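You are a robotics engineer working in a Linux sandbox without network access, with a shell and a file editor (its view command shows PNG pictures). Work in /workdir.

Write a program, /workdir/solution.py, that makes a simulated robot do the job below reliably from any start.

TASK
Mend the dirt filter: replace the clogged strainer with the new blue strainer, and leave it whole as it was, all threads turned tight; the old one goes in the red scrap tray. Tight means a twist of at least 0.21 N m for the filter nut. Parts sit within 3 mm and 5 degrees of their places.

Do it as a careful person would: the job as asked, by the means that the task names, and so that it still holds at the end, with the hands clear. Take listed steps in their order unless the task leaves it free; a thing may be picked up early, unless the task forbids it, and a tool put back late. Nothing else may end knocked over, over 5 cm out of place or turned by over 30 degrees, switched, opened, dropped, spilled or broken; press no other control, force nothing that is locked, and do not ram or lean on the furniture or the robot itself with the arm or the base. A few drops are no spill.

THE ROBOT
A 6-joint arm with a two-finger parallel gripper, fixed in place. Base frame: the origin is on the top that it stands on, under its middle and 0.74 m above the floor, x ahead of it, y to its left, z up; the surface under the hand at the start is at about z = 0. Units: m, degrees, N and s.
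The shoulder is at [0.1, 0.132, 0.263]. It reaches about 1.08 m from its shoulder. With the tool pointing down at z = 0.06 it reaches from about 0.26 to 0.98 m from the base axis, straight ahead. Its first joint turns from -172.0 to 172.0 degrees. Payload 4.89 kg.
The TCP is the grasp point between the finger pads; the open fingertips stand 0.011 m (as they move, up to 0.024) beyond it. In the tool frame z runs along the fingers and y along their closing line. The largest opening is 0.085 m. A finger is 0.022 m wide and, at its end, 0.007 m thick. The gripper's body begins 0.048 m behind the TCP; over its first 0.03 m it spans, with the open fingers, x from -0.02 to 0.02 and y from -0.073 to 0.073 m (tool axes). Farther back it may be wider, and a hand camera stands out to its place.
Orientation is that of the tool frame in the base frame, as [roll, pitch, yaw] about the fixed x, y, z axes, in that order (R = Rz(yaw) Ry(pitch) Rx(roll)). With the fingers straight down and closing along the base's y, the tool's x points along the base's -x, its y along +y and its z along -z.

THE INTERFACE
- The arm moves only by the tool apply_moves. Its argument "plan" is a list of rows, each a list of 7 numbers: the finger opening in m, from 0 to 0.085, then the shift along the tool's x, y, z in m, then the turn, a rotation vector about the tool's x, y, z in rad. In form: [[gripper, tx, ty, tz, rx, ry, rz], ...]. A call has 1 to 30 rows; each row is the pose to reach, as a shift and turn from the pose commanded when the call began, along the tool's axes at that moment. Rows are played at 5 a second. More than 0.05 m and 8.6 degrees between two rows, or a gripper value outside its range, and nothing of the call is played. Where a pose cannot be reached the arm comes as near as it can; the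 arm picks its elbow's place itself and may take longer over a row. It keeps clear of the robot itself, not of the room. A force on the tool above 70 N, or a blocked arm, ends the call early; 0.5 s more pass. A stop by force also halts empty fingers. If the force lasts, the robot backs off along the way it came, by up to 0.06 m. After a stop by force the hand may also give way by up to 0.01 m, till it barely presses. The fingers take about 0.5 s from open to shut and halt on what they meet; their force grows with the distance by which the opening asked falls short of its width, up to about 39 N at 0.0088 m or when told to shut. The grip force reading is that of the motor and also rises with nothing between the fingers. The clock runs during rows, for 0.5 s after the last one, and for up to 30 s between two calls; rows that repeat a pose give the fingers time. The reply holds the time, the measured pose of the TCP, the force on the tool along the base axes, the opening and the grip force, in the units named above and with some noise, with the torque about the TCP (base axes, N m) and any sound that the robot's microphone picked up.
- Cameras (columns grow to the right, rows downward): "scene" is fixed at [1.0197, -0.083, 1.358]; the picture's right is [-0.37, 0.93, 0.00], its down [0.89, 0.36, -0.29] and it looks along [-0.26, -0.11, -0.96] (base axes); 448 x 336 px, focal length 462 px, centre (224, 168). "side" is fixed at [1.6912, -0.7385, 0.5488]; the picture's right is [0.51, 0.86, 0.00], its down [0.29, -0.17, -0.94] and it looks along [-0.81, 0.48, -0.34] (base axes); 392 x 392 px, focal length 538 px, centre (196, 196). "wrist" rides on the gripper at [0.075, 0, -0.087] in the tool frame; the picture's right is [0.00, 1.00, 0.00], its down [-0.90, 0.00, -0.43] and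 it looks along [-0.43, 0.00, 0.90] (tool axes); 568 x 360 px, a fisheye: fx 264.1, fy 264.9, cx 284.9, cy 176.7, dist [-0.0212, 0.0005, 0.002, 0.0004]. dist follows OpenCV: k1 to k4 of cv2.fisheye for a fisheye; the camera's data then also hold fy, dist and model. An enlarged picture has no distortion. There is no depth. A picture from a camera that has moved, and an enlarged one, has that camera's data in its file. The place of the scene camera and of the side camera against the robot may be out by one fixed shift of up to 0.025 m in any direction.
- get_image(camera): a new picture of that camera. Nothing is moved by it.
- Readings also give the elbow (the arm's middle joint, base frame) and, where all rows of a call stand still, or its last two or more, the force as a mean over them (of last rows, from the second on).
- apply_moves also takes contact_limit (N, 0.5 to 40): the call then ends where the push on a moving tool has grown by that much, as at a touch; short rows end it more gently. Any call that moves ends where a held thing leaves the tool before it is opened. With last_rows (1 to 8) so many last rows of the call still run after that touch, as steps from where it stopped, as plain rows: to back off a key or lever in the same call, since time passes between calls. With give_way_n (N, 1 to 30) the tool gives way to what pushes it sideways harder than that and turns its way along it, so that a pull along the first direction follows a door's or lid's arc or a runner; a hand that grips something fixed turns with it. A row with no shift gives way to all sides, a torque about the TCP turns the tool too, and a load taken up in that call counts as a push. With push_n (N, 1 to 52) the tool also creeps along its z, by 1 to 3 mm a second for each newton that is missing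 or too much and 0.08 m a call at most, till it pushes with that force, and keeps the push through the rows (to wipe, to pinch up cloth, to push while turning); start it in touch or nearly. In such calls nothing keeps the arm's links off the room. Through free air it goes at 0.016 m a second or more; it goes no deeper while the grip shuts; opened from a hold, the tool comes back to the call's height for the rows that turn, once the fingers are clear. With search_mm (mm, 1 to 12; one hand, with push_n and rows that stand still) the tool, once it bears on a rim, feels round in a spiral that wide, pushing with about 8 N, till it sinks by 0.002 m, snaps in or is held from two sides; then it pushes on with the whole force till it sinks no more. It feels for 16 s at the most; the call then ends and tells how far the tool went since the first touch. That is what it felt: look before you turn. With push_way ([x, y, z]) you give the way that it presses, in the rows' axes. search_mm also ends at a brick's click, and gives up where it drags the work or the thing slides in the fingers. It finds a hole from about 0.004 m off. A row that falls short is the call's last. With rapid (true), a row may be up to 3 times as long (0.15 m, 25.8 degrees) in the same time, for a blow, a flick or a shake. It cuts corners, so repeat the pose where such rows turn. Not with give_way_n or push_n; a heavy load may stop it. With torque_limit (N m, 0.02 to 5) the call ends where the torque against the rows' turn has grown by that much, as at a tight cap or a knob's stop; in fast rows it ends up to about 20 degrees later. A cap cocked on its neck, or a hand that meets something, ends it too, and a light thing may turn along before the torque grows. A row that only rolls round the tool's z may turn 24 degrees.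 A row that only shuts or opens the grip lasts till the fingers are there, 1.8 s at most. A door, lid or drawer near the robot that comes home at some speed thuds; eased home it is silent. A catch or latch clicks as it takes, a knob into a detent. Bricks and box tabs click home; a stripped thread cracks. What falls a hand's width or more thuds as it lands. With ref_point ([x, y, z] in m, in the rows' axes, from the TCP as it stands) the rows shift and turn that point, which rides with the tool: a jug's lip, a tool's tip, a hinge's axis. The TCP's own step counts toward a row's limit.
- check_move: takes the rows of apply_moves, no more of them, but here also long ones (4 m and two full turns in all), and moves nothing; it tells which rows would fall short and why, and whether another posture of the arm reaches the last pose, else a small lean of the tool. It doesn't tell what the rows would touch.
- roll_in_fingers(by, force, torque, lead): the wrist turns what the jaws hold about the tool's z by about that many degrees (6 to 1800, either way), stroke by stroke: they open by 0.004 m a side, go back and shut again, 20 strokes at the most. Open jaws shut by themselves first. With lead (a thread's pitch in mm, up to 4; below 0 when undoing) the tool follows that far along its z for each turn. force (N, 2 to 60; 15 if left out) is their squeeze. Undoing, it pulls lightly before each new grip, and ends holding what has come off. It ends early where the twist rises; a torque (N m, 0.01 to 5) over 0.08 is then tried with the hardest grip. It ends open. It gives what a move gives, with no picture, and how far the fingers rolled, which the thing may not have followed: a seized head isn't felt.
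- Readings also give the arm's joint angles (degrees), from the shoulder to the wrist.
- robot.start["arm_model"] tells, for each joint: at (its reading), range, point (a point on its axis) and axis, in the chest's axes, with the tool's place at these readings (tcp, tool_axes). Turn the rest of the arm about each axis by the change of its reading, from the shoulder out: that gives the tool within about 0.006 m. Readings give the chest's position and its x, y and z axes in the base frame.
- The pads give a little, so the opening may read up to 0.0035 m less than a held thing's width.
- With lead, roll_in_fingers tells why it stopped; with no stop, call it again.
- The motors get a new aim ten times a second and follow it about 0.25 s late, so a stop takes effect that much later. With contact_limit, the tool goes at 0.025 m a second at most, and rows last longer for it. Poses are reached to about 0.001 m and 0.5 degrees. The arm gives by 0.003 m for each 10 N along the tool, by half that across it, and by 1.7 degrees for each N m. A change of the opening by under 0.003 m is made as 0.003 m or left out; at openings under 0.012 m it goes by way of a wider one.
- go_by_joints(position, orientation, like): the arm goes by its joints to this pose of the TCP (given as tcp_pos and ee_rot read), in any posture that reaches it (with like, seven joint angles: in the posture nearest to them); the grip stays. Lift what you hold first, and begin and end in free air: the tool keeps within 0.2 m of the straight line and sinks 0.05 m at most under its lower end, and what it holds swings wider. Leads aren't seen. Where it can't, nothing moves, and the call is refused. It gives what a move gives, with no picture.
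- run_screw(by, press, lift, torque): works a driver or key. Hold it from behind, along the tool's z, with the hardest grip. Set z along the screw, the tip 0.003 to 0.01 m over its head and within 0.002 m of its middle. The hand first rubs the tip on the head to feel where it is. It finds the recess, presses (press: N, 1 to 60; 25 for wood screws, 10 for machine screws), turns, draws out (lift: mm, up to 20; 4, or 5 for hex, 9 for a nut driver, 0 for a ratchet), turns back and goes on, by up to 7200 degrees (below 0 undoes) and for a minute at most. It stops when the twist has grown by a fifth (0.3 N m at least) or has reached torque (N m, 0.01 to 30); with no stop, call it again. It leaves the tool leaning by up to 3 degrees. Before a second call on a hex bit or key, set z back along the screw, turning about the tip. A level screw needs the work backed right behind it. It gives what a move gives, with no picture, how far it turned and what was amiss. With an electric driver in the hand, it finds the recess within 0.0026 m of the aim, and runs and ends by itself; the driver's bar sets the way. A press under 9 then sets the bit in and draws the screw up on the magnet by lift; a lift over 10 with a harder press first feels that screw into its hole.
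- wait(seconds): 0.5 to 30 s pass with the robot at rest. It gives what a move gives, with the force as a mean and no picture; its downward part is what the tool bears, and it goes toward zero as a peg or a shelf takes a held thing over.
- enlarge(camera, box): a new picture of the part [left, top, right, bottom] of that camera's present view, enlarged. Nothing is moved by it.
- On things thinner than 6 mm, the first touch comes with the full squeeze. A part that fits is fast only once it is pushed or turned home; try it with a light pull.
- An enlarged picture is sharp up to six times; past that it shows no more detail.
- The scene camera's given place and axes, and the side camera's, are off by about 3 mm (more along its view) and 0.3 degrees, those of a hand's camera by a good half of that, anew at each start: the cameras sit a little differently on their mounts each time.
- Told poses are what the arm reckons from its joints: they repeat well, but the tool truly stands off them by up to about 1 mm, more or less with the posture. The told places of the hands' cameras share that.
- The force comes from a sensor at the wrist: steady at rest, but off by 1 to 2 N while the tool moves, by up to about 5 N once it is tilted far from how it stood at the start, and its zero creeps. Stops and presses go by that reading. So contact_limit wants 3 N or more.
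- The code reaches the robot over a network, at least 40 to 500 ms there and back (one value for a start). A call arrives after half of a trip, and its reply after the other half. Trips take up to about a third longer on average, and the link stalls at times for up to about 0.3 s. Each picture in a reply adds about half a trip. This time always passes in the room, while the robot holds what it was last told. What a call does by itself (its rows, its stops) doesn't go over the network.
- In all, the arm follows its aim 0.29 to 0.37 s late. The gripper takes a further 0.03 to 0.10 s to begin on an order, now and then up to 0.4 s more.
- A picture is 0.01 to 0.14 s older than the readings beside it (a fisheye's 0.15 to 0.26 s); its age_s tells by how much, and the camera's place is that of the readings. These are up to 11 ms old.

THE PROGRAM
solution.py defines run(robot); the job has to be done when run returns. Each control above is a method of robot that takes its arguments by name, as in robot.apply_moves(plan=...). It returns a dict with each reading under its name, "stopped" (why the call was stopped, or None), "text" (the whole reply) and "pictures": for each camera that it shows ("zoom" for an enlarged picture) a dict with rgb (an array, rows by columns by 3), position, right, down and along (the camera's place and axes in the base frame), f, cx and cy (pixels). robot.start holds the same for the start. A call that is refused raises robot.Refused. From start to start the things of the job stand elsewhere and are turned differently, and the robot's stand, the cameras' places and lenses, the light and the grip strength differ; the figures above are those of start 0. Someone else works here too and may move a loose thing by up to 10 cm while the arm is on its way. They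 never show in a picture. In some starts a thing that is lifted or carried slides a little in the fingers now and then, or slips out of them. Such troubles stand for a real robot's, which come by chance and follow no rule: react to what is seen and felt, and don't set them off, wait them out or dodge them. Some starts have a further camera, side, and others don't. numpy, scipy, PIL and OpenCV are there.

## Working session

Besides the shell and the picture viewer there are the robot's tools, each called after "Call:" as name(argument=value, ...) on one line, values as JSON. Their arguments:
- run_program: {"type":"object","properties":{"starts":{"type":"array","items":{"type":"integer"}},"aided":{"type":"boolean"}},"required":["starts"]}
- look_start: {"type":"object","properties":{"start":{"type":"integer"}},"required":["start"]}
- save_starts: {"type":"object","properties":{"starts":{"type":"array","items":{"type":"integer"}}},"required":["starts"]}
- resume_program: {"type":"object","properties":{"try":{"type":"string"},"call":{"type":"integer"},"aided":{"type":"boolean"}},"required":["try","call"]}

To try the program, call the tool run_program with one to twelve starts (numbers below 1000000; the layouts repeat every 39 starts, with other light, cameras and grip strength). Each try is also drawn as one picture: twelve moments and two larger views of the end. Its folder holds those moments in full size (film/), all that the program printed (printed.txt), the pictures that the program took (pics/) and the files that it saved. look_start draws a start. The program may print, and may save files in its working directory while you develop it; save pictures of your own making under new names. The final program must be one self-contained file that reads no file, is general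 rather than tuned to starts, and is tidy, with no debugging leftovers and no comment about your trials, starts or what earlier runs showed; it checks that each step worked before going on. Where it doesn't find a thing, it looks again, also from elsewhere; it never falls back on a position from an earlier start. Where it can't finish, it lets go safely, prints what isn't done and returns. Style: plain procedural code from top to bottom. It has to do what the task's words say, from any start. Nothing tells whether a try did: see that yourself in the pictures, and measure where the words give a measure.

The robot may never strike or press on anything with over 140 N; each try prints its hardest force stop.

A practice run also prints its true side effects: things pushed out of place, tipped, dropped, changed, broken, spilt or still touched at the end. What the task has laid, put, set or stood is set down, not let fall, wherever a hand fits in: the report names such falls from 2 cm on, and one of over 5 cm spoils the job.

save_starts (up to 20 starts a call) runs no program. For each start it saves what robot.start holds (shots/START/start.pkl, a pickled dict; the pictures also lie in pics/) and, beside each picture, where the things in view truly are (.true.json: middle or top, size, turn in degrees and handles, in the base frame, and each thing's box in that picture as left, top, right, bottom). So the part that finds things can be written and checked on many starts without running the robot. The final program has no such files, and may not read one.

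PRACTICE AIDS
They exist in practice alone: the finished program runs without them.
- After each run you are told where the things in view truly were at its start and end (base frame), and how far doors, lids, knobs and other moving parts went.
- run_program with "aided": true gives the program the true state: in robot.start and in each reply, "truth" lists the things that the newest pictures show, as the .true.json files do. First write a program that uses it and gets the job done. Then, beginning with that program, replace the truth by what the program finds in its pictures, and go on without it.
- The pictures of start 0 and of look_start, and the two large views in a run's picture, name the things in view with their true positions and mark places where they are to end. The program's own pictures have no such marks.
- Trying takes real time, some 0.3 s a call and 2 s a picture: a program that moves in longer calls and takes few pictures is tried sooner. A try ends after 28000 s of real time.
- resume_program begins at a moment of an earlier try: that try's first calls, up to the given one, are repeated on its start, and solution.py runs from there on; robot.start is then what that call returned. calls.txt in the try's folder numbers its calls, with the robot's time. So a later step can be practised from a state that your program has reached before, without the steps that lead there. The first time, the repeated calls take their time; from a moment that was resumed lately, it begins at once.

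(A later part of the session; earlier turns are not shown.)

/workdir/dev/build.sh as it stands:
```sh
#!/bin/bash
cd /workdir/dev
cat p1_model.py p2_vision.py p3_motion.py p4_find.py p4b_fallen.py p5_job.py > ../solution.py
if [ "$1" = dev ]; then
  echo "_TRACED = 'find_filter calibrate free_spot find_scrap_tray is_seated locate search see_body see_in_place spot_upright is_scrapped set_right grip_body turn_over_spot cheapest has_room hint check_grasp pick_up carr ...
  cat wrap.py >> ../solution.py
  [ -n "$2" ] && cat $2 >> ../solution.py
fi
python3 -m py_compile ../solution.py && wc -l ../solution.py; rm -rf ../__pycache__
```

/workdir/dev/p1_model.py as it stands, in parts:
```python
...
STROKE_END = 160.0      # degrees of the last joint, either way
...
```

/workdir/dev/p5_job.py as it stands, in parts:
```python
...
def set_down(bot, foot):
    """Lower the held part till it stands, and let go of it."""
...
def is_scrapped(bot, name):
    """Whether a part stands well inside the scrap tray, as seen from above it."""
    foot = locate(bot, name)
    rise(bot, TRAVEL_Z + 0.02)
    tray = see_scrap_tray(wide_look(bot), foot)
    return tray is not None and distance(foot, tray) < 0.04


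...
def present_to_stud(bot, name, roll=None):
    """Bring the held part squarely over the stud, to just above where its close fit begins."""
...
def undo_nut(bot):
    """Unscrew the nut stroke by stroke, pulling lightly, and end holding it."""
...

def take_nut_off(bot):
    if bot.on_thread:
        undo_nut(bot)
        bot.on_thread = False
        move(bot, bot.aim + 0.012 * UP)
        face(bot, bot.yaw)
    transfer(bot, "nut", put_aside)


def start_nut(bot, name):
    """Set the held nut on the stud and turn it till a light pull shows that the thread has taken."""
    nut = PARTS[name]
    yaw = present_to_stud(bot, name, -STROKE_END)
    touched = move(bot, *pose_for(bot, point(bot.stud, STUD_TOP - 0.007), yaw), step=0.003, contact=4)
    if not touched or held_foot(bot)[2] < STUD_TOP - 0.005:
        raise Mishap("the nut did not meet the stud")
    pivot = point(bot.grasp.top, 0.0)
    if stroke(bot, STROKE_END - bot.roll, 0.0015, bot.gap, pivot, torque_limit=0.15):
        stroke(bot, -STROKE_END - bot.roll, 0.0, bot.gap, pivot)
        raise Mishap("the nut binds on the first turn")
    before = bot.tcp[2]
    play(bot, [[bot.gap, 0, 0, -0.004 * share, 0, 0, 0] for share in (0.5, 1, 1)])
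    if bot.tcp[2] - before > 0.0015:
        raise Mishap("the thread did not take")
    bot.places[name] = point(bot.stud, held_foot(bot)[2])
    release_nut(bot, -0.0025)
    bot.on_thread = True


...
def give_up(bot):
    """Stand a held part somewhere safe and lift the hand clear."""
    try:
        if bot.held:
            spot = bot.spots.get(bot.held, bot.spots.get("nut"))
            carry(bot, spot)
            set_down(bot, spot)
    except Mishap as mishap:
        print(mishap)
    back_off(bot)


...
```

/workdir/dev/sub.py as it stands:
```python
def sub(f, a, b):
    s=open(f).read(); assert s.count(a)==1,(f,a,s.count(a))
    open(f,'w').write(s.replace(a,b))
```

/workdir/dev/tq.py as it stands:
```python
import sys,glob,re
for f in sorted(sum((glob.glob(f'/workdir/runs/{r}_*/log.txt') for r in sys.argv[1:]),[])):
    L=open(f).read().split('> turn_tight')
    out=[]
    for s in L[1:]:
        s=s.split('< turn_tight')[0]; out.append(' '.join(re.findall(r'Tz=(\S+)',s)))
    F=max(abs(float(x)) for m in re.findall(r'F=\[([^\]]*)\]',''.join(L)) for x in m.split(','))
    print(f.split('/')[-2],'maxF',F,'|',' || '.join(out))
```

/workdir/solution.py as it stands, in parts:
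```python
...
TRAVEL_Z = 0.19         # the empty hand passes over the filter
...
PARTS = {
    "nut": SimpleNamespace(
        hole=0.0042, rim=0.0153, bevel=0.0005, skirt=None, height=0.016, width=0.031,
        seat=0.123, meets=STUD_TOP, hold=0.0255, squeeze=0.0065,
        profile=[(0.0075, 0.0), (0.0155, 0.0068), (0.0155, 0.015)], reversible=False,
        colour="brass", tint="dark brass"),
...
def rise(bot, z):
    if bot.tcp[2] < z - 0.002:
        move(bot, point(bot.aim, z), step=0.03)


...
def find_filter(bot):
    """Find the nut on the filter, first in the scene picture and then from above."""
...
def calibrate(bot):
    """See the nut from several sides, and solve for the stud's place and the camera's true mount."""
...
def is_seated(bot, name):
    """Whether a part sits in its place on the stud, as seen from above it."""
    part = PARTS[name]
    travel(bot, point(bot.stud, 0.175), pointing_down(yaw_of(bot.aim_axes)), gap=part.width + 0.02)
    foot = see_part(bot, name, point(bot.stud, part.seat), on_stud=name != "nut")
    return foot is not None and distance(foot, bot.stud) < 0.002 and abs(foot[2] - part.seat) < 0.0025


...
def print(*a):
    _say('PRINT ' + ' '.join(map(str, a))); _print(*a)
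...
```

Call:
run_program(starts=[159,160,161,162,163,164,165,166,167,168,169,170], aided=true)

```text
start 159: the program ran to its end; ended at 541 s after 375 calls; force stops 0; side effects: none; picture: runs/026_start159/film.png
truly, at the start (base frame, m): filter head middle [0.45, -0.19, 0.066], turned 127.0 degrees; blue strainer middle [0.3, -0.016, 0.027], turned 119.0 degrees; filter bowl middle [0.45, -0.19, 0.08], turned 127.0 degrees; seal collar middle [0.45, -0.19, 0.118], turned 127.0 degrees; filter nut middle [0.45, -0.19, 0.131], turned 127.0 degrees; scrap top [0.711, -0.463, 0.004], turned 129.0 degrees; spares tray middle [0.3, -0.016, 0.007], turned 119.0 degrees
truly, at the end (base frame, m): filter head middle [0.451, -0.189, 0.066], turned 127.0 degrees; blue strainer middle [0.451, -0.19, 0.069], turned 120.0 degrees; filter bowl middle [0.451, -0.189, 0.08], turned 125.0 degrees; seal collar middle [0.45, -0.19, 0.118], turned 133.0 degrees; filter nut middle [0.451, -0.189, 0.131], turned 172.0 degrees; clogged strainer middle [0.71, -0.462, 0.027], turned 127.0 degrees; scrap top [0.712, -0.463, 0.004], turned 129.0 degrees; dirt filter leaflet middle [0.291, -0.394, 0.133], turned 127.0 degrees; spares tray middle [0.3, -0.017, 0.007], turned 119.0 degrees
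the ring magnet slipped out of the fingers; trying again
the ring magnet slipped out of the fingers; trying again
the ring magnet does not come home; trying again
the ring magnet did not lie squarely in the fingers; trying again
Done: the blue strainer is in, the nut is tight and the clogged strainer is in the scrap tray.

start 160: the program ran to its end; ended at 581 s after 412 calls; force stops 0; side effects: none; picture: runs/026_start160/film.png
truly, at the start (base frame, m): filter head middle [0.253, -0.534, 0.066], turned 157.0 degrees; blue strainer middle [0.01, -0.355, 0.027], turned 124.0 degrees; filter bowl middle [0.253, -0.534, 0.08], turned 157.0 degrees; seal collar middle [0.253, -0.534, 0.118], turned 157.0 degrees; filter nut middle [0.253, -0.534, 0.131], turned 157.0 degrees; scrap top [0.522, -0.755, 0.004], turned 137.0 degrees; dirt filter leaflet middle [0.091, -0.764, 0.133], turned 130.0 degrees
truly, at the end (base frame, m): filter head middle [0.253, -0.534, 0.066], turned 157.0 degrees; blue strainer middle [0.253, -0.535, 0.069], turned 124.0 degrees; filter bowl middle [0.253, -0.534, 0.08], turned 159.0 degrees; filter nut middle [0.253, -0.534, 0.131], turned -140.0 degrees; clogged strainer middle [0.522, -0.756, 0.027], turned 158.0 degrees; scrap top [0.522, -0.755, 0.004], turned 137.0 degrees; dirt filter leaflet middle [0.091, -0.764, 0.133], turned 130.0 degrees
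the ring magnet slipped out of the fingers; trying again
the ring magnet slipped out of the fingers; trying again
the fingers met something on their way down to the ring magnet; trying again
Done: the blue strainer is in, the nut is tight and the clogged strainer is in the scrap tray.

start 161: the program ran to its end; ended at 469 s after 328 calls; force stops 0; side effects: none; picture: runs/026_start161/film.png
truly, at the start (base frame, m): filter head middle [0.509, 0.0, 0.066], turned 167.0 degrees; blue strainer middle [0.271, 0.114, 0.027], turned 143.0 degrees; filter bowl middle [0.509, 0.0, 0.08], turned 167.0 degrees; seal collar middle [0.509, 0.0, 0.118], turned 167.0 degrees; filter nut middle [0.509, 0.0, 0.131], turned 167.0 degrees; scrap top [0.801, -0.256, 0.004], turned 140.0 degrees; dirt filter leaflet middle [0.327, -0.254, 0.133], turned 127.0 degrees; red scrap tray middle [0.801, -0.256, 0.015], turned 140.0 degrees
truly, at the end (base frame, m): filter head middle [0.509, 0.0, 0.066], turned 167.0 degrees; blue strainer middle [0.509, 0.0, 0.069], turned 143.0 degrees; filter bowl middle [0.509, 0.0, 0.08], turned 166.0 degrees; seal collar middle [0.508, 0.0, 0.118], turned 164.0 degrees; filter nut middle [0.509, 0.0, 0.131], turned -160.0 degrees; clogged strainer middle [0.8, -0.255, 0.027], turned 166.0 degrees; scrap top [0.802, -0.256, 0.004], turned 140.0 degrees; dirt filter leaflet middle [0.327, -0.254, 0.133], turned 127.0 degrees; spares tray middle [0.271, 0.114, 0.007], turned 143.0 degrees
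Done: the blue strainer is in, the nut is tight and the clogged strainer is in the scrap tray.

start 162: the program ran to its end; ended at 585 s after 314 calls; force stops 0; side effects: none; picture: runs/026_start162/film.png
truly, at the start (base frame, m): filter head middle [0.606, 0.001, 0.066], turned 138.0 degrees; blue strainer middle [0.377, 0.043, 0.027], turned 134.0 degrees; filter bowl middle [0.606, 0.001, 0.08], turned 138.0 degrees; seal collar middle [0.606, 0.001, 0.118], turned 138.0 degrees; filter nut middle [0.606, 0.001, 0.131], turned 138.0 degrees; scrap top [0.884, -0.307, 0.004], turned 139.0 degrees; dirt filter leaflet middle [0.343, -0.24, 0.133], turned 145.0 degrees
truly, at the end (base frame, m): filter head middle [0.606, 0.001, 0.066], turned 138.0 degrees; blue strainer middle [0.606, 0.001, 0.069], turned 134.0 degrees; filter bowl middle [0.606, 0.001, 0.08], turned 136.0 degrees; seal collar middle [0.606, 0.001, 0.118], turned 137.0 degrees; filter nut middle [0.606, 0.001, 0.131], turned -157.0 degrees; clogged strainer middle [0.883, -0.307, 0.027], turned 137.0 degrees; scrap top [0.884, -0.308, 0.004], turned 139.0 degrees; spares tray middle [0.377, 0.043, 0.007], turned 134.0 degrees; dirt filter leaflet middle [0.343, -0.24, 0.133], turned 145.0 degrees
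Done: the blue strainer is in, the nut is tight and the clogged strainer is in the scrap tray.

start 163: the program ran to its end; ended at 557 s after 323 calls; force stops 0; side effects: none; picture: runs/026_start163/film.png
truly, at the start (base frame, m): filter head middle [0.002, 0.544, 0.066], turned -116.0 degrees; blue strainer middle [-0.064, 0.334, 0.027], turned -115.0 degrees; filter bowl middle [0.002, 0.544, 0.08], turned -116.0 degrees; seal collar middle [0.002, 0.544, 0.118], turned -116.0 degrees; filter nut middle [0.002, 0.544, 0.131], turned -116.0 degrees; scrap top [0.275, 0.864, 0.004], turned -128.0 degrees; dirt filter leaflet middle [0.226, 0.379, 0.133], turned -128.0 degrees
truly, at the end (base frame, m): filter head middle [0.002, 0.544, 0.066], turned -116.0 degrees; blue strainer middle [0.001, 0.544, 0.069], turned -115.0 degrees; filter bowl middle [0.002, 0.544, 0.08], turned -116.0 degrees; seal collar middle [0.001, 0.544, 0.118], turned -113.0 degrees; filter nut middle [0.002, 0.544, 0.131], turned -63.0 degrees; clogged strainer middle [0.274, 0.863, 0.027], turned -113.0 degrees; scrap top [0.275, 0.864, 0.004], turned -128.0 degrees; dirt filter leaflet middle [0.226, 0.379, 0.133], turned -128.0 degrees; spares tray middle [-0.065, 0.333, 0.007], turned -115.0 degrees
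Done: the blue strainer is in, the nut is tight and the clogged strainer is in the scrap tray.

start 164: the program ran to its end; ended at 604 s after 388 calls; force stops 0; side effects: none; picture: runs/026_start164/film.png
truly, at the start (base frame, m): filter head middle [0.573, -0.022, 0.066], turned 152.0 degrees; blue strainer middle [0.37, 0.05, 0.027], turned 117.0 degrees; filter bowl middle [0.573, -0.022, 0.08], turned 152.0 degrees; seal collar middle [0.573, -0.022, 0.118], turned 152.0 degrees; filter nut middle [0.573, -0.022, 0.131], turned 152.0 degrees; scrap top [0.869, -0.301, 0.004], turned 140.0 degrees; spares tray middle [0.37, 0.05, 0.007], turned 117.0 degrees
truly, at the end (base frame, m): filter head middle [0.573, -0.022, 0.066], turned 153.0 degrees; blue strainer middle [0.573, -0.023, 0.069], turned 117.0 degrees; filter bowl middle [0.573, -0.022, 0.08], turned 153.0 degrees; seal collar middle [0.572, -0.022, 0.118], turned 154.0 degrees; filter nut middle [0.573, -0.022, 0.131], turned -126.0 degrees; clogged strainer middle [0.867, -0.299, 0.027], turned 154.0 degrees; scrap top [0.869, -0.301, 0.004], turned 140.0 degrees; spares tray middle [0.37, 0.05, 0.007], turned 117.0 degrees; dirt filter leaflet middle [0.373, -0.293, 0.133], turned 140.0 degrees
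the fingers did not close on the nut; trying again
Done: the blue strainer is in, the nut is tight and the clogged strainer is in the scrap tray.

start 165: the program ran to its end; ended at 483 s after 320 calls; force stops 0; side effects: none; picture: runs/026_start165/film.png
truly, at the start (base frame, m): filter head middle [0.494, -0.087, 0.066], turned 170.0 degrees; blue strainer middle [0.278, 0.095, 0.027], turned 164.0 degrees; filter bowl middle [0.494, -0.087, 0.08], turned 170.0 degrees; seal collar middle [0.494, -0.087, 0.118], turned 170.0 degrees; filter nut middle [0.494, -0.087, 0.131], turned 170.0 degrees; scrap top [0.754, -0.307, 0.004], turned 136.0 degrees; spares tray middle [0.278, 0.095, 0.007], turned 164.0 degrees
truly, at the end (base frame, m): filter head middle [0.493, -0.087, 0.066], turned 170.0 degrees; blue strainer middle [0.494, -0.087, 0.069], turned 164.0 degrees; filter bowl middle [0.494, -0.087, 0.08], turned 170.0 degrees; seal collar middle [0.493, -0.087, 0.118], turned 170.0 degrees; filter nut middle [0.493, -0.087, 0.131], turned -129.0 degrees; clogged strainer middle [0.753, -0.306, 0.027], turned 170.0 degrees; scrap top [0.754, -0.307, 0.004], turned 136.0 degrees; dirt filter leaflet middle [0.298, -0.303, 0.133], turned 137.0 degrees
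Done: the blue strainer is in, the nut is tight and the clogged strainer is in the scrap tray.

start 166: the program ran to its end; ended at 450 s after 309 calls; force stops 0; side effects: none; picture: runs/026_start166/film.png
truly, at the start (base frame, m): filter head middle [0.617, -0.056, 0.066], turned 159.0 degrees; blue strainer middle [0.394, 0.077, 0.027], turned 134.0 degrees; filter bowl middle [0.617, -0.056, 0.08], turned 159.0 degrees; seal collar middle [0.617, -0.056, 0.118], turned 159.0 degrees; filter nut middle [0.617, -0.056, 0.131], turned 159.0 degrees; scrap top [0.897, -0.268, 0.004], turned 141.0 degrees; dirt filter leaflet middle [0.327, -0.205, 0.133], turned 132.0 degrees
truly, at the end (base frame, m): filter head middle [0.617, -0.056, 0.066], turned 159.0 degrees; blue strainer middle [0.617, -0.055, 0.069], turned 132.0 degrees; filter bowl middle [0.617, -0.056, 0.08], turned 159.0 degrees; seal collar middle [0.617, -0.056, 0.118], turned 152.0 degrees; filter nut middle [0.617, -0.056, 0.131], turned -164.0 degrees; clogged strainer middle [0.895, -0.267, 0.027], turned 159.0 degrees; scrap top [0.897, -0.268, 0.004], turned 141.0 degrees; dirt filter leaflet middle [0.327, -0.205, 0.133], turned 132.0 degrees; spares tray middle [0.394, 0.078, 0.007], turned 134.0 degrees
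Done: the blue strainer is in, the nut is tight and the clogged strainer is in the scrap tray.

start 167: the program ran to its end; ended at 814 s after 438 calls; force stops 0; side effects: none; picture: runs/026_start167/film.png
truly, at the start (base frame, m): filter head middle [0.612, -0.099, 0.066], turned 158.0 degrees; blue strainer middle [0.357, 0.012, 0.027], turned 123.0 degrees; filter bowl middle [0.612, -0.099, 0.08], turned 158.0 degrees; seal collar middle [0.612, -0.099, 0.118], turned 158.0 degrees; filter nut middle [0.612, -0.099, 0.131], turned 158.0 degrees; scrap top [0.866, -0.394, 0.004], turned 136.0 degrees; dirt filter leaflet middle [0.365, -0.295, 0.133], turned 131.0 degrees
truly, at the end (base frame, m): filter head middle [0.612, -0.099, 0.066], turned 158.0 degrees; blue strainer middle [0.612, -0.1, 0.069], turned 124.0 degrees; filter bowl middle [0.612, -0.1, 0.08], turned 157.0 degrees; seal collar middle [0.612, -0.1, 0.118], turned 147.0 degrees; filter nut middle [0.612, -0.099, 0.131], turned -104.0 degrees; clogged strainer middle [0.865, -0.395, 0.027], turned 156.0 degrees; scrap top [0.867, -0.394, 0.004], turned 136.0 degrees; dirt filter leaflet middle [0.365, -0.295, 0.133], turned 131.0 degrees
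the nut slipped out of the fingers; trying again
Done: the blue strainer is in, the nut is tight and the clogged strainer is in the scrap tray.

start 168: the program ran to its end; ended at 542 s after 325 calls; force stops 0; side effects: none; picture: runs/026_start168/film.png
truly, at the start (base frame, m): filter head middle [0.267, -0.464, 0.066], turned 127.0 degrees; blue strainer middle [0.067, -0.327, 0.027], turned 123.0 degrees; filter bowl middle [0.267, -0.464, 0.08], turned 127.0 degrees; seal collar middle [0.267, -0.464, 0.118], turned 127.0 degrees; filter nut middle [0.267, -0.464, 0.131], turned 127.0 degrees; scrap top [0.525, -0.74, 0.004], turned 132.0 degrees
truly, at the end (base frame, m): filter head middle [0.267, -0.464, 0.066], turned 127.0 degrees; blue strainer middle [0.266, -0.464, 0.069], turned 123.0 degrees; filter bowl middle [0.267, -0.464, 0.08], turned 127.0 degrees; seal collar middle [0.267, -0.464, 0.118], turned 128.0 degrees; filter nut middle [0.267, -0.464, 0.131], turned 179.0 degrees; clogged strainer middle [0.526, -0.741, 0.027], turned 127.0 degrees; scrap top [0.526, -0.741, 0.004], turned 132.0 degrees; dirt filter leaflet middle [-0.028, -0.543, 0.133], turned 143.0 degrees; spares tray middle [0.067, -0.327, 0.007], turned 123.0 degrees
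Done: the blue strainer is in, the nut is tight and the clogged strainer is in the scrap tray.

start 169: the program ran to its end; ended at 494 s after 315 calls; force stops 0; side effects: none; picture: runs/026_start169/film.png
truly, at the start (base frame, m): filter head middle [0.566, -0.166, 0.066], turned 141.0 degrees; blue strainer middle [0.379, 0.017, 0.027], turned 156.0 degrees; filter bowl middle [0.566, -0.166, 0.08], turned 141.0 degrees; seal collar middle [0.566, -0.166, 0.118], turned 141.0 degrees; filter nut middle [0.566, -0.166, 0.131], turned 141.0 degrees; scrap top [0.819, -0.404, 0.004], turned 132.0 degrees; dirt filter leaflet middle [0.392, -0.351, 0.133], turned 139.0 degrees; spares tray middle [0.379, 0.017, 0.007], turned 156.0 degrees
truly, at the end (base frame, m): filter head middle [0.566, -0.166, 0.066], turned 141.0 degrees; blue strainer middle [0.567, -0.166, 0.069], turned 155.0 degrees; filter bowl middle [0.567, -0.166, 0.08], turned 142.0 degrees; seal collar middle [0.567, -0.166, 0.118], turned 141.0 degrees; filter nut middle [0.566, -0.166, 0.131], turned -176.0 degrees; clogged strainer middle [0.817, -0.403, 0.027], turned 142.0 degrees; scrap top [0.819, -0.404, 0.004], turned 132.0 degrees; dirt filter leaflet middle [0.392, -0.351, 0.133], turned 139.0 degrees; spares tray middle [0.379, 0.017, 0.007], turned 156.0 degrees
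Done: the blue strainer is in, the nut is tight and the clogged strainer is in the scrap tray.

start 170: the program ran to its end; ended at 502 s after 314 calls; force stops 0; side effects: none; picture: runs/026_start170/film.png
truly, at the start (base frame, m): filter head middle [0.581, -0.053, 0.066], turned 113.0 degrees; blue strainer middle [0.359, 0.039, 0.027], turned 154.0 degrees; filter bowl middle [0.581, -0.053, 0.08], turned 113.0 degrees; seal collar middle [0.581, -0.053, 0.118], turned 113.0 degrees; filter nut middle [0.581, -0.053, 0.131], turned 113.0 degrees; scrap top [0.847, -0.372, 0.004], turned 135.0 degrees; dirt filter leaflet middle [0.377, -0.316, 0.133], turned 124.0 degrees; spares tray middle [0.359, 0.039, 0.007], turned 154.0 degrees
truly, at the end (base frame, m): filter head middle [0.581, -0.053, 0.066], turned 113.0 degrees; blue strainer middle [0.582, -0.053, 0.069], turned 156.0 degrees; filter bowl middle [0.582, -0.053, 0.08], turned 113.0 degrees; seal collar middle [0.582, -0.053, 0.118], turned 108.0 degrees; filter nut middle [0.581, -0.053, 0.131], turned 153.0 degrees; clogged strainer middle [0.845, -0.371, 0.027], turned 112.0 degrees; scrap top [0.847, -0.372, 0.004], turned 135.0 degrees; dirt filter leaflet middle [0.377, -0.316, 0.133], turned 124.0 degrees; spares tray middle [0.359, 0.04, 0.007], turned 154.0 degrees
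Done: the blue strainer is in, the nut is tight and the clogged strainer is in the scrap tray.
```

```bash
cd /workdir && python3 dev/tq.py 026 | cut -c1-200; grep -l "leant\|rammed\|crack" runs/026*/log.txt; n=$(grep -n "does not come home" runs/026_start159/log.txt | head -1 | cut -d: -f1); sed -n "$((n-22)),$((n+22))p" runs/026_start159/log.txt | sed 's/ r=\[[^]]*\]//; s/ j7=[^ ]*//; s/ Tz=[^ ]*//' | cut -c1-150; grep -o "('ring magnet', [^)]*)" runs/026_start159/log.txt | tail -4
```

```text
026_start159 maxF 9.1 | 0.18 0.29 0.39 0.47 0.01
026_start160 maxF 9.13 | 0.12 0.19 0.25 0.29 0.33 0.44 0.49 0.02
026_start161 maxF 7.1 | -0.07 -0.03 0.08 0.11 0.13 0.12 0.23 0.31 0.39 0.42 0.02
026_start162 maxF 8.3 | -0.13 0.17 0.22 0.21 0.37 0.41 -0.03
026_start163 maxF 6.8 | -0.01 -0.01 0.05 0.07 0.09 0.11 0.15 0.17 0.24 0.33 0.36 0.47 0.0
026_start164 maxF 8.0 | -0.01 -0.04 0.17 0.27 0.35 0.43 -0.03
026_start165 maxF 8.3 | 0.01 -0.14 0.13 0.43 0.55 0.0
026_start166 maxF 8.3 | -0.02 0.34 0.53 0.0
026_start167 maxF 8.3 | 0.01 0.08 0.36 0.35 0.5 0.0
026_start168 maxF 8.4 | 0.0 0.0 0.18 0.24 0.3 0.4 0.49 0.0
026_start169 maxF 9.1 | -0.01 0.26 0.31 0.37 0.48 0.0
026_start170 maxF 8.2 | 0.01 0.17 0.21 0.26 0.36 0.43 0.03
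  #214 t=284.2 n=1 p=[0.6087, -0.2353, 0.0269] F=[-0.54, 1.12, 0.55] g=0.0331 ff=25.0 
> put_on_stud ['ring magnet']
> present_to_stud ['ring magnet']
> carry [array([ 0.4499, -0.189 ])]
  #215 t=286.2 n=6 p=[0.6088, -0.235, 0.1702] F=[-0.3, 0.4, -1.0] g=0.0331 ff=24.3 
  #216 t=288.1 n=6 p=[0.4502, -0.1889, 0.1706] F=[-0.3, 0.9, -0.7] g=0.0331 ff=24.7 
> check_grasp []
  #218 enlarge {'camera': 'wrist', 'box': [223, 155, 349, 281]} [('ring magnet', [0.451, -0.189, 0.15], 0)]
    ring (array([ 0.4506, -0.1888,  0.155 ]), array([0.3, 0. ]), 0.92)
< check_grasp True {'top': array([-0.0002,  0.    ,  0.0155]), 'axis': array([-0.0012,  0.0024, -1.    ])}
  #219 t=290.6 n=2 p=[0.4497, -0.1885, 0.1639] F=[-0.4, 0.7, -0.8] g=0.0331 ff=24.4 
< present_to_stud 2.744838939717703 
  #220 t=293.8 n=13 p=[0.4498, -0.1885, 0.1224] F=[-0.6, 0.6, 0.8] g=0.0331 ff=24.2 ["stopped in row 13: the force on the tool changed by as much as w
  #221 t=296.6 n=10 p=[0.4503, -0.1888, 0.1224] F=[-0.6, -0.2, 2.8] g=0.0331 ff=24.4 
  #222 t=297.6 n=2 p=[0.4502, -0.1888, 0.1221] F=[-0.7, 0.8, -0.1] g=0.0331 ff=23.8 ["stopped in row 2: the force on the tool changed by as much as wa
  #223 t=300.4 n=10 p=[0.4501, -0.189, 0.122] F=[-0.5, 1.4, 3.3] g=0.0331 ff=24.8 
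  #224 t=301.4 n=2 p=[0.4501, -0.189, 0.1219] F=[-0.3, 0.9, 0.9] g=0.0331 ff=24.5 ["stopped in row 2: the force on the tool changed by as much as was 
  #225 t=304.2 n=10 p=[0.4504, -0.1888, 0.1221] F=[-2.0, 0.7, 3.5] g=0.0331 ff=24.9 
  #226 t=305.3 n=2 p=[0.4503, -0.1888, 0.1221] F=[-0.7, 0.7, 0.6] g=0.0331 ff=24.2 ["stopped in row 2: the force on the tool changed by as much as was
  #227 t=308.0 n=10 p=[0.4505, -0.1887, 0.122] F=[0.2, 0.2, 2.8] g=0.0331 ff=24.2 
  #228 t=309.1 n=2 p=[0.4504, -0.1888, 0.122] F=[-0.4, 0.6, 0.8] g=0.0331 ff=23.6 ["stopped in row 2: the force on the tool changed by as much as was 
  #229 t=311.8 n=10 p=[0.4508, -0.1886, 0.122] F=[-1.1, 0.2, 2.6] g=0.0331 ff=24.7 
! put_on_stud: Mishap the ring magnet does not come home
PRINT the ring magnet does not come home; trying again
> back_off []
  #230 t=313.2 n=3 p=[0.4501, -0.1884, 0.2098] F=[-0.7, 1.2, -0.5] g=0.0331 ff=24.7 
> put_on_stud ['ring magnet']
> present_to_stud ['ring magnet']
> carry [array([ 0.4499, -0.189 ])]
  #231 t=314.3 n=2 p=[0.4495, -0.1887, 0.1715] F=[-0.7, 1.1, 0.3] g=0.0331 ff=24.5 
> check_grasp []
  #233 enlarge {'camera': 'wrist', 'box': [223, 155, 349, 281]} [('ring magnet', [0.45, -0.189, 0.147], 0)]
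    ring (array([ 0.4496, -0.1887,  0.1523]), array([ 0.2, -0.1]), 0.93)
< check_grasp False {'top': array([ 0.    , -0.0001,  0.0183]), 'axis': array([-0.0012,  0.0024, -1.    ])}
> carry [array([ 0.6088, -0.2354,  0.    ])]
  #234 t=316.6 n=1 p=[0.4495, -0.1885, 0.1744] F=[-0.7, 1.1, -0.2] g=0.0331 ff=24.1 
  #235 t=318.6 n=6 p=[0.6086, -0.2351, 0.174] F=[-0.7, 0.9, -0.9] g=0.0331 ff=24.5 
> set_down [array([ 0.6088, -0.2354,  0.    ])]
> check_grasp []
  #237 enlarge {'camera': 'wrist', 'box': [225, 152, 348, 275]} [('ring magnet', [0.609, -0.236, 0.151], 0)]
    ring (array([ 0.608 , -0.2355,  0.1562]), array([-0.1, -0.1]), 0.93)
< check_grasp False {'top': array([ 0.0002, -0.0004,  0.0181]), 'axis': array([-0.0012,  0.0024, -1.    ])}
  #238 t=321.7 n=5 p=[0.6092, -0.2363, 0.0405] F=[-0.4, 0.9, -0.3] g=0.0331 ff=24.1 
  #239 t=323.3 n=5 p=[0.6092, -0.2361, 0.0297] F=[0.1, 0.7, 0.4] g=0.0331 ff=24.7 ["stopped in row 5: the force on the tool changed by as much as was 
  #240 t=324.4 n=1 p=[0.6092, -0.236, 0.0296] F=[-0.13, 0.78, 0.55] g=0.0508 ff=0.2 
('ring magnet', [0.609, -0.236, 0.151], 0)
('ring magnet', [0.609, -0.237, 0.006], 0)
('ring magnet', [0.45, -0.19, 0.15], 0)
('ring magnet', [0.45, -0.189, 0.098], 0)
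```

```bash
cd /workdir/dev && python3 - <<'EOF'
from sub import sub
sub('p5_job.py','''def take_nut_off(bot):
    if bot.on_thread:
        undo_nut(bot)
''','''def take_nut_off(bot):
    if bot.on_thread:
        if bot.places["nut"][2] == PARTS["nut"].seat and not is_seated(bot, "nut"):  # the filter has been moved
            find_filter(bot)
            calibrate(bot)
        undo_nut(bot)
''')
sub('p5_job.py','''            set_down(bot, spot)
    except Mishap as mishap:
        print(mishap)
''','''            set_down(bot, spot)
    except (Mishap, bot.robot.Refused) as mishap:
        print(mishap)
''')
sub('p5_job.py','''        rise(bot, TRAVEL_Z + 0.02)
    except Mishap as mishap:
        print(mishap)
''','''        rise(bot, TRAVEL_Z + 0.02)
    except (Mishap, bot.robot.Refused) as mishap:
        print(mishap)
''')
EOF
mkdir -p bak5; cp p*.py bak5/; ./build.sh; cd ..; awk 'length>120' solution.py; grep -n "truth\|open(\|pickle\|_LOG\|start [0-9]" solution.py; grep -n -B3 "^# -----" solution.py | cut -c1-70; python3 - <<'EOF'
import ast,re
s=open('/workdir/solution.py').read(); t=ast.parse(s)
names=[n.name for n in t.body if isinstance(n,(ast.FunctionDef,ast.ClassDef))]+[x.id for n in t.body if isinstance(n,ast.Assign) for x in n.targets]
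print('unused',[n for n in names if len(re.findall(r'\b'+n+r'\b',s))<2])
for f in t.body:
    if isinstance(f,ast.FunctionDef):
        st={n.id for n in ast.walk(f) if isinstance(n,ast.Name) and isinstance(n.ctx,ast.Store)}|{a.arg for a in f.args.args}
        ld={n.id for n in ast.walk(f) if isinstance(n,ast.Name) and isinstance(n.ctx,ast.Load)}
        if st-ld-{'_'}: print(f.name,st-ld)
EOF
```

```text
1315 ../solution.py
83-    """The job cannot be finished."""
84-
85-
86:# ---------------------------------------------------------------- 
--
333-        stray = max(0.6 * stray, 0.5 * band)
334-    return SimpleNamespace(middle=middles[0], axis=axes[0], qualit
335-
336:# ----------------------------------------------------------------
--
495-    return foot - axes @ (bot.grasp.top - PARTS[bot.held].height *
496-
497-
498:# ----------------------------------------------------------------
--
822-
823-
824-
825:# ----------------------------------------------------------------
--
987-        set_right(bot, name, body, has_room(bot, name, body.middle
988-    raise Unfinished(f"the {name} could not be stood up")
989-
990:# ----------------------------------------------------------------
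--
1120-    deliver(bot, name)
1121-
1122-
1123:# ---------------------------------------------------------------
--
1251-        raise Unfinished("the nut is tight but does not sit in it
1252-
1253-
1254:# ---------------------------------------------------------------
unused ['run']
start_nut {'nut'}
```

```bash
cd /workdir/dev && python3 - <<'EOF'
from sub import sub
sub('p5_job.py','''    nut = PARTS[name]
    yaw = present_to_stud(bot, name, -STROKE_END)''','''    yaw = present_to_stud(bot, name, -STROKE_END)''')
fs='p1_model.py p2_vision.py p3_motion.py p4_find.py p4b_fallen.py p5_job.py'.split()
for f in fs:
    s=open(f).read().strip('\n')+'\n'+('' if f==fs[-1] else '\n\n'); open(f,'w').write(s)
EOF
cp p*.py bak5/; ./build.sh; cd ..; md5sum solution.py
```

```text
1315 ../solution.py
228538671b785ceb6f016126e2ea3e8d  solution.py
```

Call:
run_program(starts=[20,21,22,23,24,25,26,27,28,29])

```text
start 20: the program ran to its end; ended at 940 s after 624 calls; force stops 0; side effects: none; picture: runs/027_start20/film.png
truly, at the start (base frame, m): filter head middle [0.272, -0.493, 0.066], turned 135.0 degrees; blue strainer middle [0.06, -0.379, 0.027], turned 138.0 degrees; filter bowl middle [0.272, -0.493, 0.08], turned 135.0 degrees; seal collar middle [0.272, -0.493, 0.118], turned 135.0 degrees; filter nut middle [0.272, -0.493, 0.131], turned 135.0 degrees; scrap top [0.559, -0.716, 0.004], turned 142.0 degrees; red scrap tray middle [0.559, -0.716, 0.015], turned 142.0 degrees
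truly, at the end (base frame, m): filter head middle [0.303, -0.477, 0.066], turned 135.0 degrees; blue strainer middle [0.381, -0.397, 0.018], turned 58.0 degrees; ring magnet middle [0.577, -0.498, 0.006], turned 132.0 degrees; filter bowl middle [0.435, -0.502, 0.034], turned 87.0 degrees; seal collar middle [0.511, -0.434, 0.005], turned 90.0 degrees; filter nut middle [0.417, -0.415, 0.008], turned -167.0 degrees; clogged strainer middle [0.557, -0.716, 0.027], turned 5.0 degrees; scrap top [0.559, -0.716, 0.004], turned 142.0 degrees; red scrap tray middle [0.559, -0.716, 0.015], turned 142.0 degrees; spares tray middle [0.06, -0.379, 0.007], turned 138.0 degrees
the nut slipped out of the fingers; trying again
the nut slipped out of the fingers; trying again
the hand met something on its way down to the bowl; trying again
the blue strainer met something on its way down; trying again
the blue strainer met something on its way down; trying again
the blue strainer met something on its way down; trying again
the blue strainer met something on its way down; trying again
the blue strainer met something on its way down; trying again
the blue strainer met something on its way down; trying again
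the blue strainer met something on its way down; trying again
the blue strainer met something on its way down; trying again
Not done: putting on the blue strainer, and all that comes after it (a step kept failing).

start 21: the program ran to its end; ended at 462 s after 330 calls; force stops 0; side effects: none; picture: runs/027_start21/film.png
truly, at the start (base frame, m): filter head middle [0.673, -0.075, 0.066], turned 121.0 degrees; blue strainer middle [0.42, 0.021, 0.027], turned 164.0 degrees; filter bowl middle [0.673, -0.075, 0.08], turned 121.0 degrees; seal collar middle [0.673, -0.075, 0.118], turned 121.0 degrees; filter nut middle [0.673, -0.075, 0.131], turned 121.0 degrees; scrap top [0.896, -0.378, 0.004], turned 135.0 degrees; spares tray middle [0.42, 0.021, 0.007], turned 164.0 degrees
truly, at the end (base frame, m): filter head middle [0.673, -0.075, 0.066], turned 121.0 degrees; blue strainer middle [0.673, -0.075, 0.069], turned 163.0 degrees; filter bowl middle [0.673, -0.074, 0.08], turned 114.0 degrees; seal collar middle [0.673, -0.075, 0.118], turned 104.0 degrees; filter nut middle [0.673, -0.075, 0.131], turned 150.0 degrees; clogged strainer middle [0.89, -0.374, 0.027], turned 121.0 degrees; scrap top [0.896, -0.378, 0.004], turned 135.0 degrees; spares tray middle [0.42, 0.021, 0.007], turned 164.0 degrees
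Done: the blue strainer is in, the nut is tight and the clogged strainer is in the scrap tray.

start 22: the program ran to its end; ended at 463 s after 326 calls; force stops 0; side effects: none; picture: runs/027_start22/film.png
truly, at the start (base frame, m): filter head middle [0.593, -0.083, 0.066], turned 145.0 degrees; blue strainer middle [0.382, 0.034, 0.027], turned 102.0 degrees; filter bowl middle [0.593, -0.083, 0.08], turned 145.0 degrees; seal collar middle [0.593, -0.083, 0.118], turned 145.0 degrees; filter nut middle [0.593, -0.083, 0.131], turned 145.0 degrees; scrap top [0.817, -0.399, 0.004], turned 130.0 degrees
truly, at the end (base frame, m): filter head middle [0.593, -0.083, 0.066], turned 145.0 degrees; blue strainer middle [0.592, -0.083, 0.069], turned 101.0 degrees; filter bowl middle [0.592, -0.082, 0.08], turned 145.0 degrees; seal collar middle [0.592, -0.083, 0.118], turned 149.0 degrees; filter nut middle [0.593, -0.083, 0.131], turned -165.0 degrees; clogged strainer middle [0.816, -0.398, 0.027], turned 146.0 degrees; scrap top [0.817, -0.399, 0.004], turned 130.0 degrees; spares tray middle [0.382, 0.034, 0.007], turned 102.0 degrees; dirt filter leaflet middle [0.295, -0.263, 0.133], turned 132.0 degrees
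Done: the blue strainer is in, the nut is tight and the clogged strainer is in the scrap tray.

start 23: the program ran to its end; ended at 560 s after 324 calls; force stops 0; side effects: none; picture: runs/027_start23/film.png
truly, at the start (base frame, m): filter head middle [0.504, -0.027, 0.066], turned 136.0 degrees; blue strainer middle [0.332, 0.067, 0.027], turned 148.0 degrees; filter bowl middle [0.504, -0.027, 0.08], turned 136.0 degrees; seal collar middle [0.504, -0.027, 0.118], turned 136.0 degrees; filter nut middle [0.504, -0.027, 0.131], turned 136.0 degrees; scrap top [0.842, -0.275, 0.004], turned 142.0 degrees; dirt filter leaflet middle [0.385, -0.278, 0.133], turned 137.0 degrees; spares tray middle [0.332, 0.067, 0.007], turned 148.0 degrees
truly, at the end (base frame, m): filter head middle [0.504, -0.027, 0.066], turned 136.0 degrees; blue strainer middle [0.504, -0.027, 0.069], turned 147.0 degrees; filter bowl middle [0.505, -0.027, 0.08], turned 135.0 degrees; seal collar middle [0.504, -0.027, 0.118], turned 138.0 degrees; filter nut middle [0.504, -0.027, 0.131], turned -171.0 degrees; clogged strainer middle [0.842, -0.273, 0.027], turned 135.0 degrees; scrap top [0.842, -0.275, 0.004], turned 142.0 degrees; dirt filter leaflet middle [0.385, -0.278, 0.133], turned 137.0 degrees; spares tray middle [0.332, 0.067, 0.007], turned 148.0 degrees
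Done: the blue strainer is in, the nut is tight and the clogged strainer is in the scrap tray.

start 24: the program ran to its end; ended at 499 s after 331 calls; force stops 0; side effects: none; picture: runs/027_start24/film.png
truly, at the start (base frame, m): filter head middle [0.588, -0.106, 0.066], turned 162.0 degrees; blue strainer middle [0.337, 0.033, 0.027], turned 156.0 degrees; filter bowl middle [0.588, -0.106, 0.08], turned 162.0 degrees; seal collar middle [0.588, -0.106, 0.118], turned 162.0 degrees; filter nut middle [0.588, -0.106, 0.131], turned 162.0 degrees; scrap top [0.857, -0.344, 0.004], turned 140.0 degrees; dirt filter leaflet middle [0.421, -0.319, 0.133], turned 139.0 degrees; spares tray middle [0.337, 0.033, 0.007], turned 156.0 degrees
truly, at the end (base frame, m): filter head middle [0.588, -0.106, 0.066], turned 162.0 degrees; blue strainer middle [0.588, -0.107, 0.069], turned 156.0 degrees; filter bowl middle [0.588, -0.106, 0.08], turned 162.0 degrees; seal collar middle [0.588, -0.106, 0.118], turned 160.0 degrees; filter nut middle [0.588, -0.106, 0.131], turned -169.0 degrees; clogged strainer middle [0.854, -0.342, 0.027], turned 162.0 degrees; scrap top [0.857, -0.344, 0.004], turned 140.0 degrees; dirt filter leaflet middle [0.421, -0.319, 0.133], turned 139.0 degrees
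Done: the blue strainer is in, the nut is tight and the clogged strainer is in the scrap tray.

start 25: the program ran to its end; ended at 442 s after 319 calls; force stops 0; side effects: none; picture: runs/027_start25/film.png
truly, at the start (base frame, m): filter head middle [0.277, -0.53, 0.066], turned 68.0 degrees; blue strainer middle [0.178, -0.258, 0.027], turned 96.0 degrees; filter bowl middle [0.277, -0.53, 0.08], turned 68.0 degrees; seal collar middle [0.277, -0.53, 0.118], turned 68.0 degrees; filter nut middle [0.277, -0.53, 0.131], turned 68.0 degrees; scrap top [0.248, -0.868, 0.004], turned 90.0 degrees; dirt filter leaflet middle [-0.027, -0.465, 0.133], turned 86.0 degrees
truly, at the end (base frame, m): filter head middle [0.277, -0.53, 0.066], turned 68.0 degrees; blue strainer middle [0.277, -0.53, 0.069], turned 97.0 degrees; filter bowl middle [0.277, -0.529, 0.08], turned 70.0 degrees; seal collar middle [0.277, -0.529, 0.118], turned 73.0 degrees; filter nut middle [0.277, -0.53, 0.131], turned 134.0 degrees; clogged strainer middle [0.248, -0.865, 0.027], turned 70.0 degrees; scrap top [0.248, -0.868, 0.004], turned 90.0 degrees; dirt filter leaflet middle [-0.027, -0.465, 0.133], turned 86.0 degrees
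the nut slipped out of the fingers; trying again
Done: the blue strainer is in, the nut is tight and the clogged strainer is in the scrap tray.

start 26: the program did not end by itself; ended at 19118 s after 20882 calls; force stops 0; side effects: none; picture: runs/027_start26/film.png
truly, at the start (base frame, m): filter head middle [0.041, 0.53, 0.066], turned -105.0 degrees; blue strainer middle [-0.093, 0.321, 0.027], turned -148.0 degrees; filter bowl middle [0.041, 0.53, 0.08], turned -105.0 degrees; seal collar middle [0.041, 0.53, 0.118], turned -105.0 degrees; filter nut middle [0.041, 0.53, 0.131], turned -105.0 degrees; scrap top [0.291, 0.849, 0.004], turned -130.0 degrees; dirt filter leaflet middle [0.22, 0.307, 0.133], turned -117.0 degrees
truly, at the end (base frame, m): filter head middle [0.041, 0.53, 0.066], turned -105.0 degrees; blue strainer middle [-0.093, 0.321, 0.027], turned -148.0 degrees; filter bowl middle [0.041, 0.53, 0.08], turned -105.0 degrees; seal collar middle [0.041, 0.53, 0.118], turned -105.0 degrees; filter nut middle [0.041, 0.53, 0.131], turned -105.0 degrees; scrap top [0.291, 0.849, 0.004], turned -130.0 degrees; dirt filter leaflet middle [0.22, 0.307, 0.133], turned -117.0 degrees

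start 27: the program ran to its end; ended at 541 s after 365 calls; force stops 0; side effects: none; picture: runs/027_start27/film.png
truly, at the start (base frame, m): filter head middle [0.292, -0.513, 0.066], turned 103.0 degrees; blue strainer middle [0.271, -0.231, 0.027], turned 92.0 degrees; filter bowl middle [0.292, -0.513, 0.08], turned 103.0 degrees; seal collar middle [0.292, -0.513, 0.118], turned 103.0 degrees; filter nut middle [0.292, -0.513, 0.131], turned 103.0 degrees; scrap top [0.275, -0.862, 0.004], turned 86.0 degrees; dirt filter leaflet middle [-0.025, -0.464, 0.133], turned 78.0 degrees
truly, at the end (base frame, m): filter head middle [0.292, -0.513, 0.066], turned 103.0 degrees; blue strainer middle [0.292, -0.512, 0.069], turned 92.0 degrees; filter bowl middle [0.292, -0.512, 0.08], turned 104.0 degrees; seal collar middle [0.292, -0.512, 0.118], turned 99.0 degrees; filter nut middle [0.292, -0.513, 0.131], turned 135.0 degrees; clogged strainer middle [0.275, -0.858, 0.027], turned 103.0 degrees; scrap top [0.275, -0.862, 0.004], turned 86.0 degrees; dirt filter leaflet middle [-0.025, -0.464, 0.133], turned 78.0 degrees
the fingers did not close on the nut; trying again
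Done: the blue strainer is in, the nut is tight and the clogged strainer is in the scrap tray.

start 28: the program ran to its end; ended at 465 s after 319 calls; force stops 0; side effects: none; picture: runs/027_start28/film.png
truly, at the start (base frame, m): filter head middle [0.586, -0.148, 0.066], turned 164.0 degrees; blue strainer middle [0.376, 0.015, 0.027], turned 151.0 degrees; filter bowl middle [0.586, -0.148, 0.08], turned 164.0 degrees; seal collar middle [0.586, -0.148, 0.118], turned 164.0 degrees; filter nut middle [0.586, -0.148, 0.131], turned 164.0 degrees; scrap top [0.85, -0.37, 0.004], turned 137.0 degrees; dirt filter leaflet middle [0.314, -0.239, 0.133], turned 144.0 degrees
truly, at the end (base frame, m): filter head middle [0.585, -0.148, 0.066], turned 164.0 degrees; blue strainer middle [0.586, -0.148, 0.069], turned 151.0 degrees; filter bowl middle [0.586, -0.148, 0.08], turned 164.0 degrees; seal collar middle [0.585, -0.148, 0.118], turned 164.0 degrees; filter nut middle [0.585, -0.148, 0.131], turned -129.0 degrees; clogged strainer middle [0.849, -0.37, 0.027], turned 164.0 degrees; scrap top [0.851, -0.37, 0.004], turned 137.0 degrees; dirt filter leaflet middle [0.314, -0.239, 0.133], turned 144.0 degrees; spares tray middle [0.376, 0.015, 0.007], turned 151.0 degrees
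Done: the blue strainer is in, the nut is tight and the clogged strainer is in the scrap tray.

start 29: the program ran to its end; ended at 560 s after 355 calls; force stops 0; side effects: none; picture: runs/027_start29/film.png
truly, at the start (base frame, m): filter head middle [0.209, -0.493, 0.066], turned 82.0 degrees; blue strainer middle [0.204, -0.225, 0.027], turned 66.0 degrees; filter bowl middle [0.209, -0.493, 0.08], turned 82.0 degrees; seal collar middle [0.209, -0.493, 0.118], turned 82.0 degrees; filter nut middle [0.209, -0.493, 0.131], turned 82.0 degrees; scrap top [0.231, -0.864, 0.004], turned 88.0 degrees
truly, at the end (base frame, m): filter head middle [0.209, -0.493, 0.066], turned 82.0 degrees; blue strainer middle [0.208, -0.494, 0.069], turned 66.0 degrees; filter bowl middle [0.209, -0.493, 0.08], turned 83.0 degrees; seal collar middle [0.208, -0.493, 0.118], turned 80.0 degrees; filter nut middle [0.209, -0.493, 0.131], turned 127.0 degrees; clogged strainer middle [0.231, -0.863, 0.027], turned 82.0 degrees; scrap top [0.231, -0.864, 0.004], turned 88.0 degrees; dirt filter leaflet middle [-0.022, -0.533, 0.133], turned 81.0 degrees; spares tray middle [0.204, -0.225, 0.007], turned 66.0 degrees
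the fingers did not close on the seal collar; trying again
Done: the blue strainer is in, the nut is tight and the clogged strainer is in the scrap tray.
```

```bash
cd /workdir; head -24 runs/027_start26/calls.txt | cut -c1-200; tail -3 runs/027_start26/calls.txt | cut -c1-200; ls runs/027_start26/pics | grep png | head -20; cat runs/027_start26/printed.txt | head
```

```text
1 1.0 s apply_moves
2 2.1 s apply_moves
3 3.6 s apply_moves
4 3.7 s get_image
5 4.8 s apply_moves
6 5.8 s wait
7 6.0 s get_image
8 7.3 s wait
9 7.5 s enlarge
10 8.5 s apply_moves
11 9.4 s apply_moves
12 10.5 s wait
13 10.6 s enlarge
14 11.7 s apply_moves
15 12.6 s apply_moves
16 13.7 s wait
17 13.8 s enlarge
18 15.6 s apply_moves
19 16.7 s wait
20 16.8 s enlarge
21 19.2 s apply_moves
22 20.3 s wait
23 20.5 s enlarge
24 22.2 s apply_moves
20880 19116.3 s apply_moves
20881 19117.2 s apply_moves
20882 19118.1 s apply_moves
000_scene.png
000_side.png
000_wrist.png
004_scene.png
007_wrist.png
009_zoom.png
014_zoom.png
018_zoom.png
022_zoom.png
025_zoom.png
029_zoom.png
034_wrist.png
037_wrist.png
041_wrist.png
045_wrist.png
050_zoom.png
```

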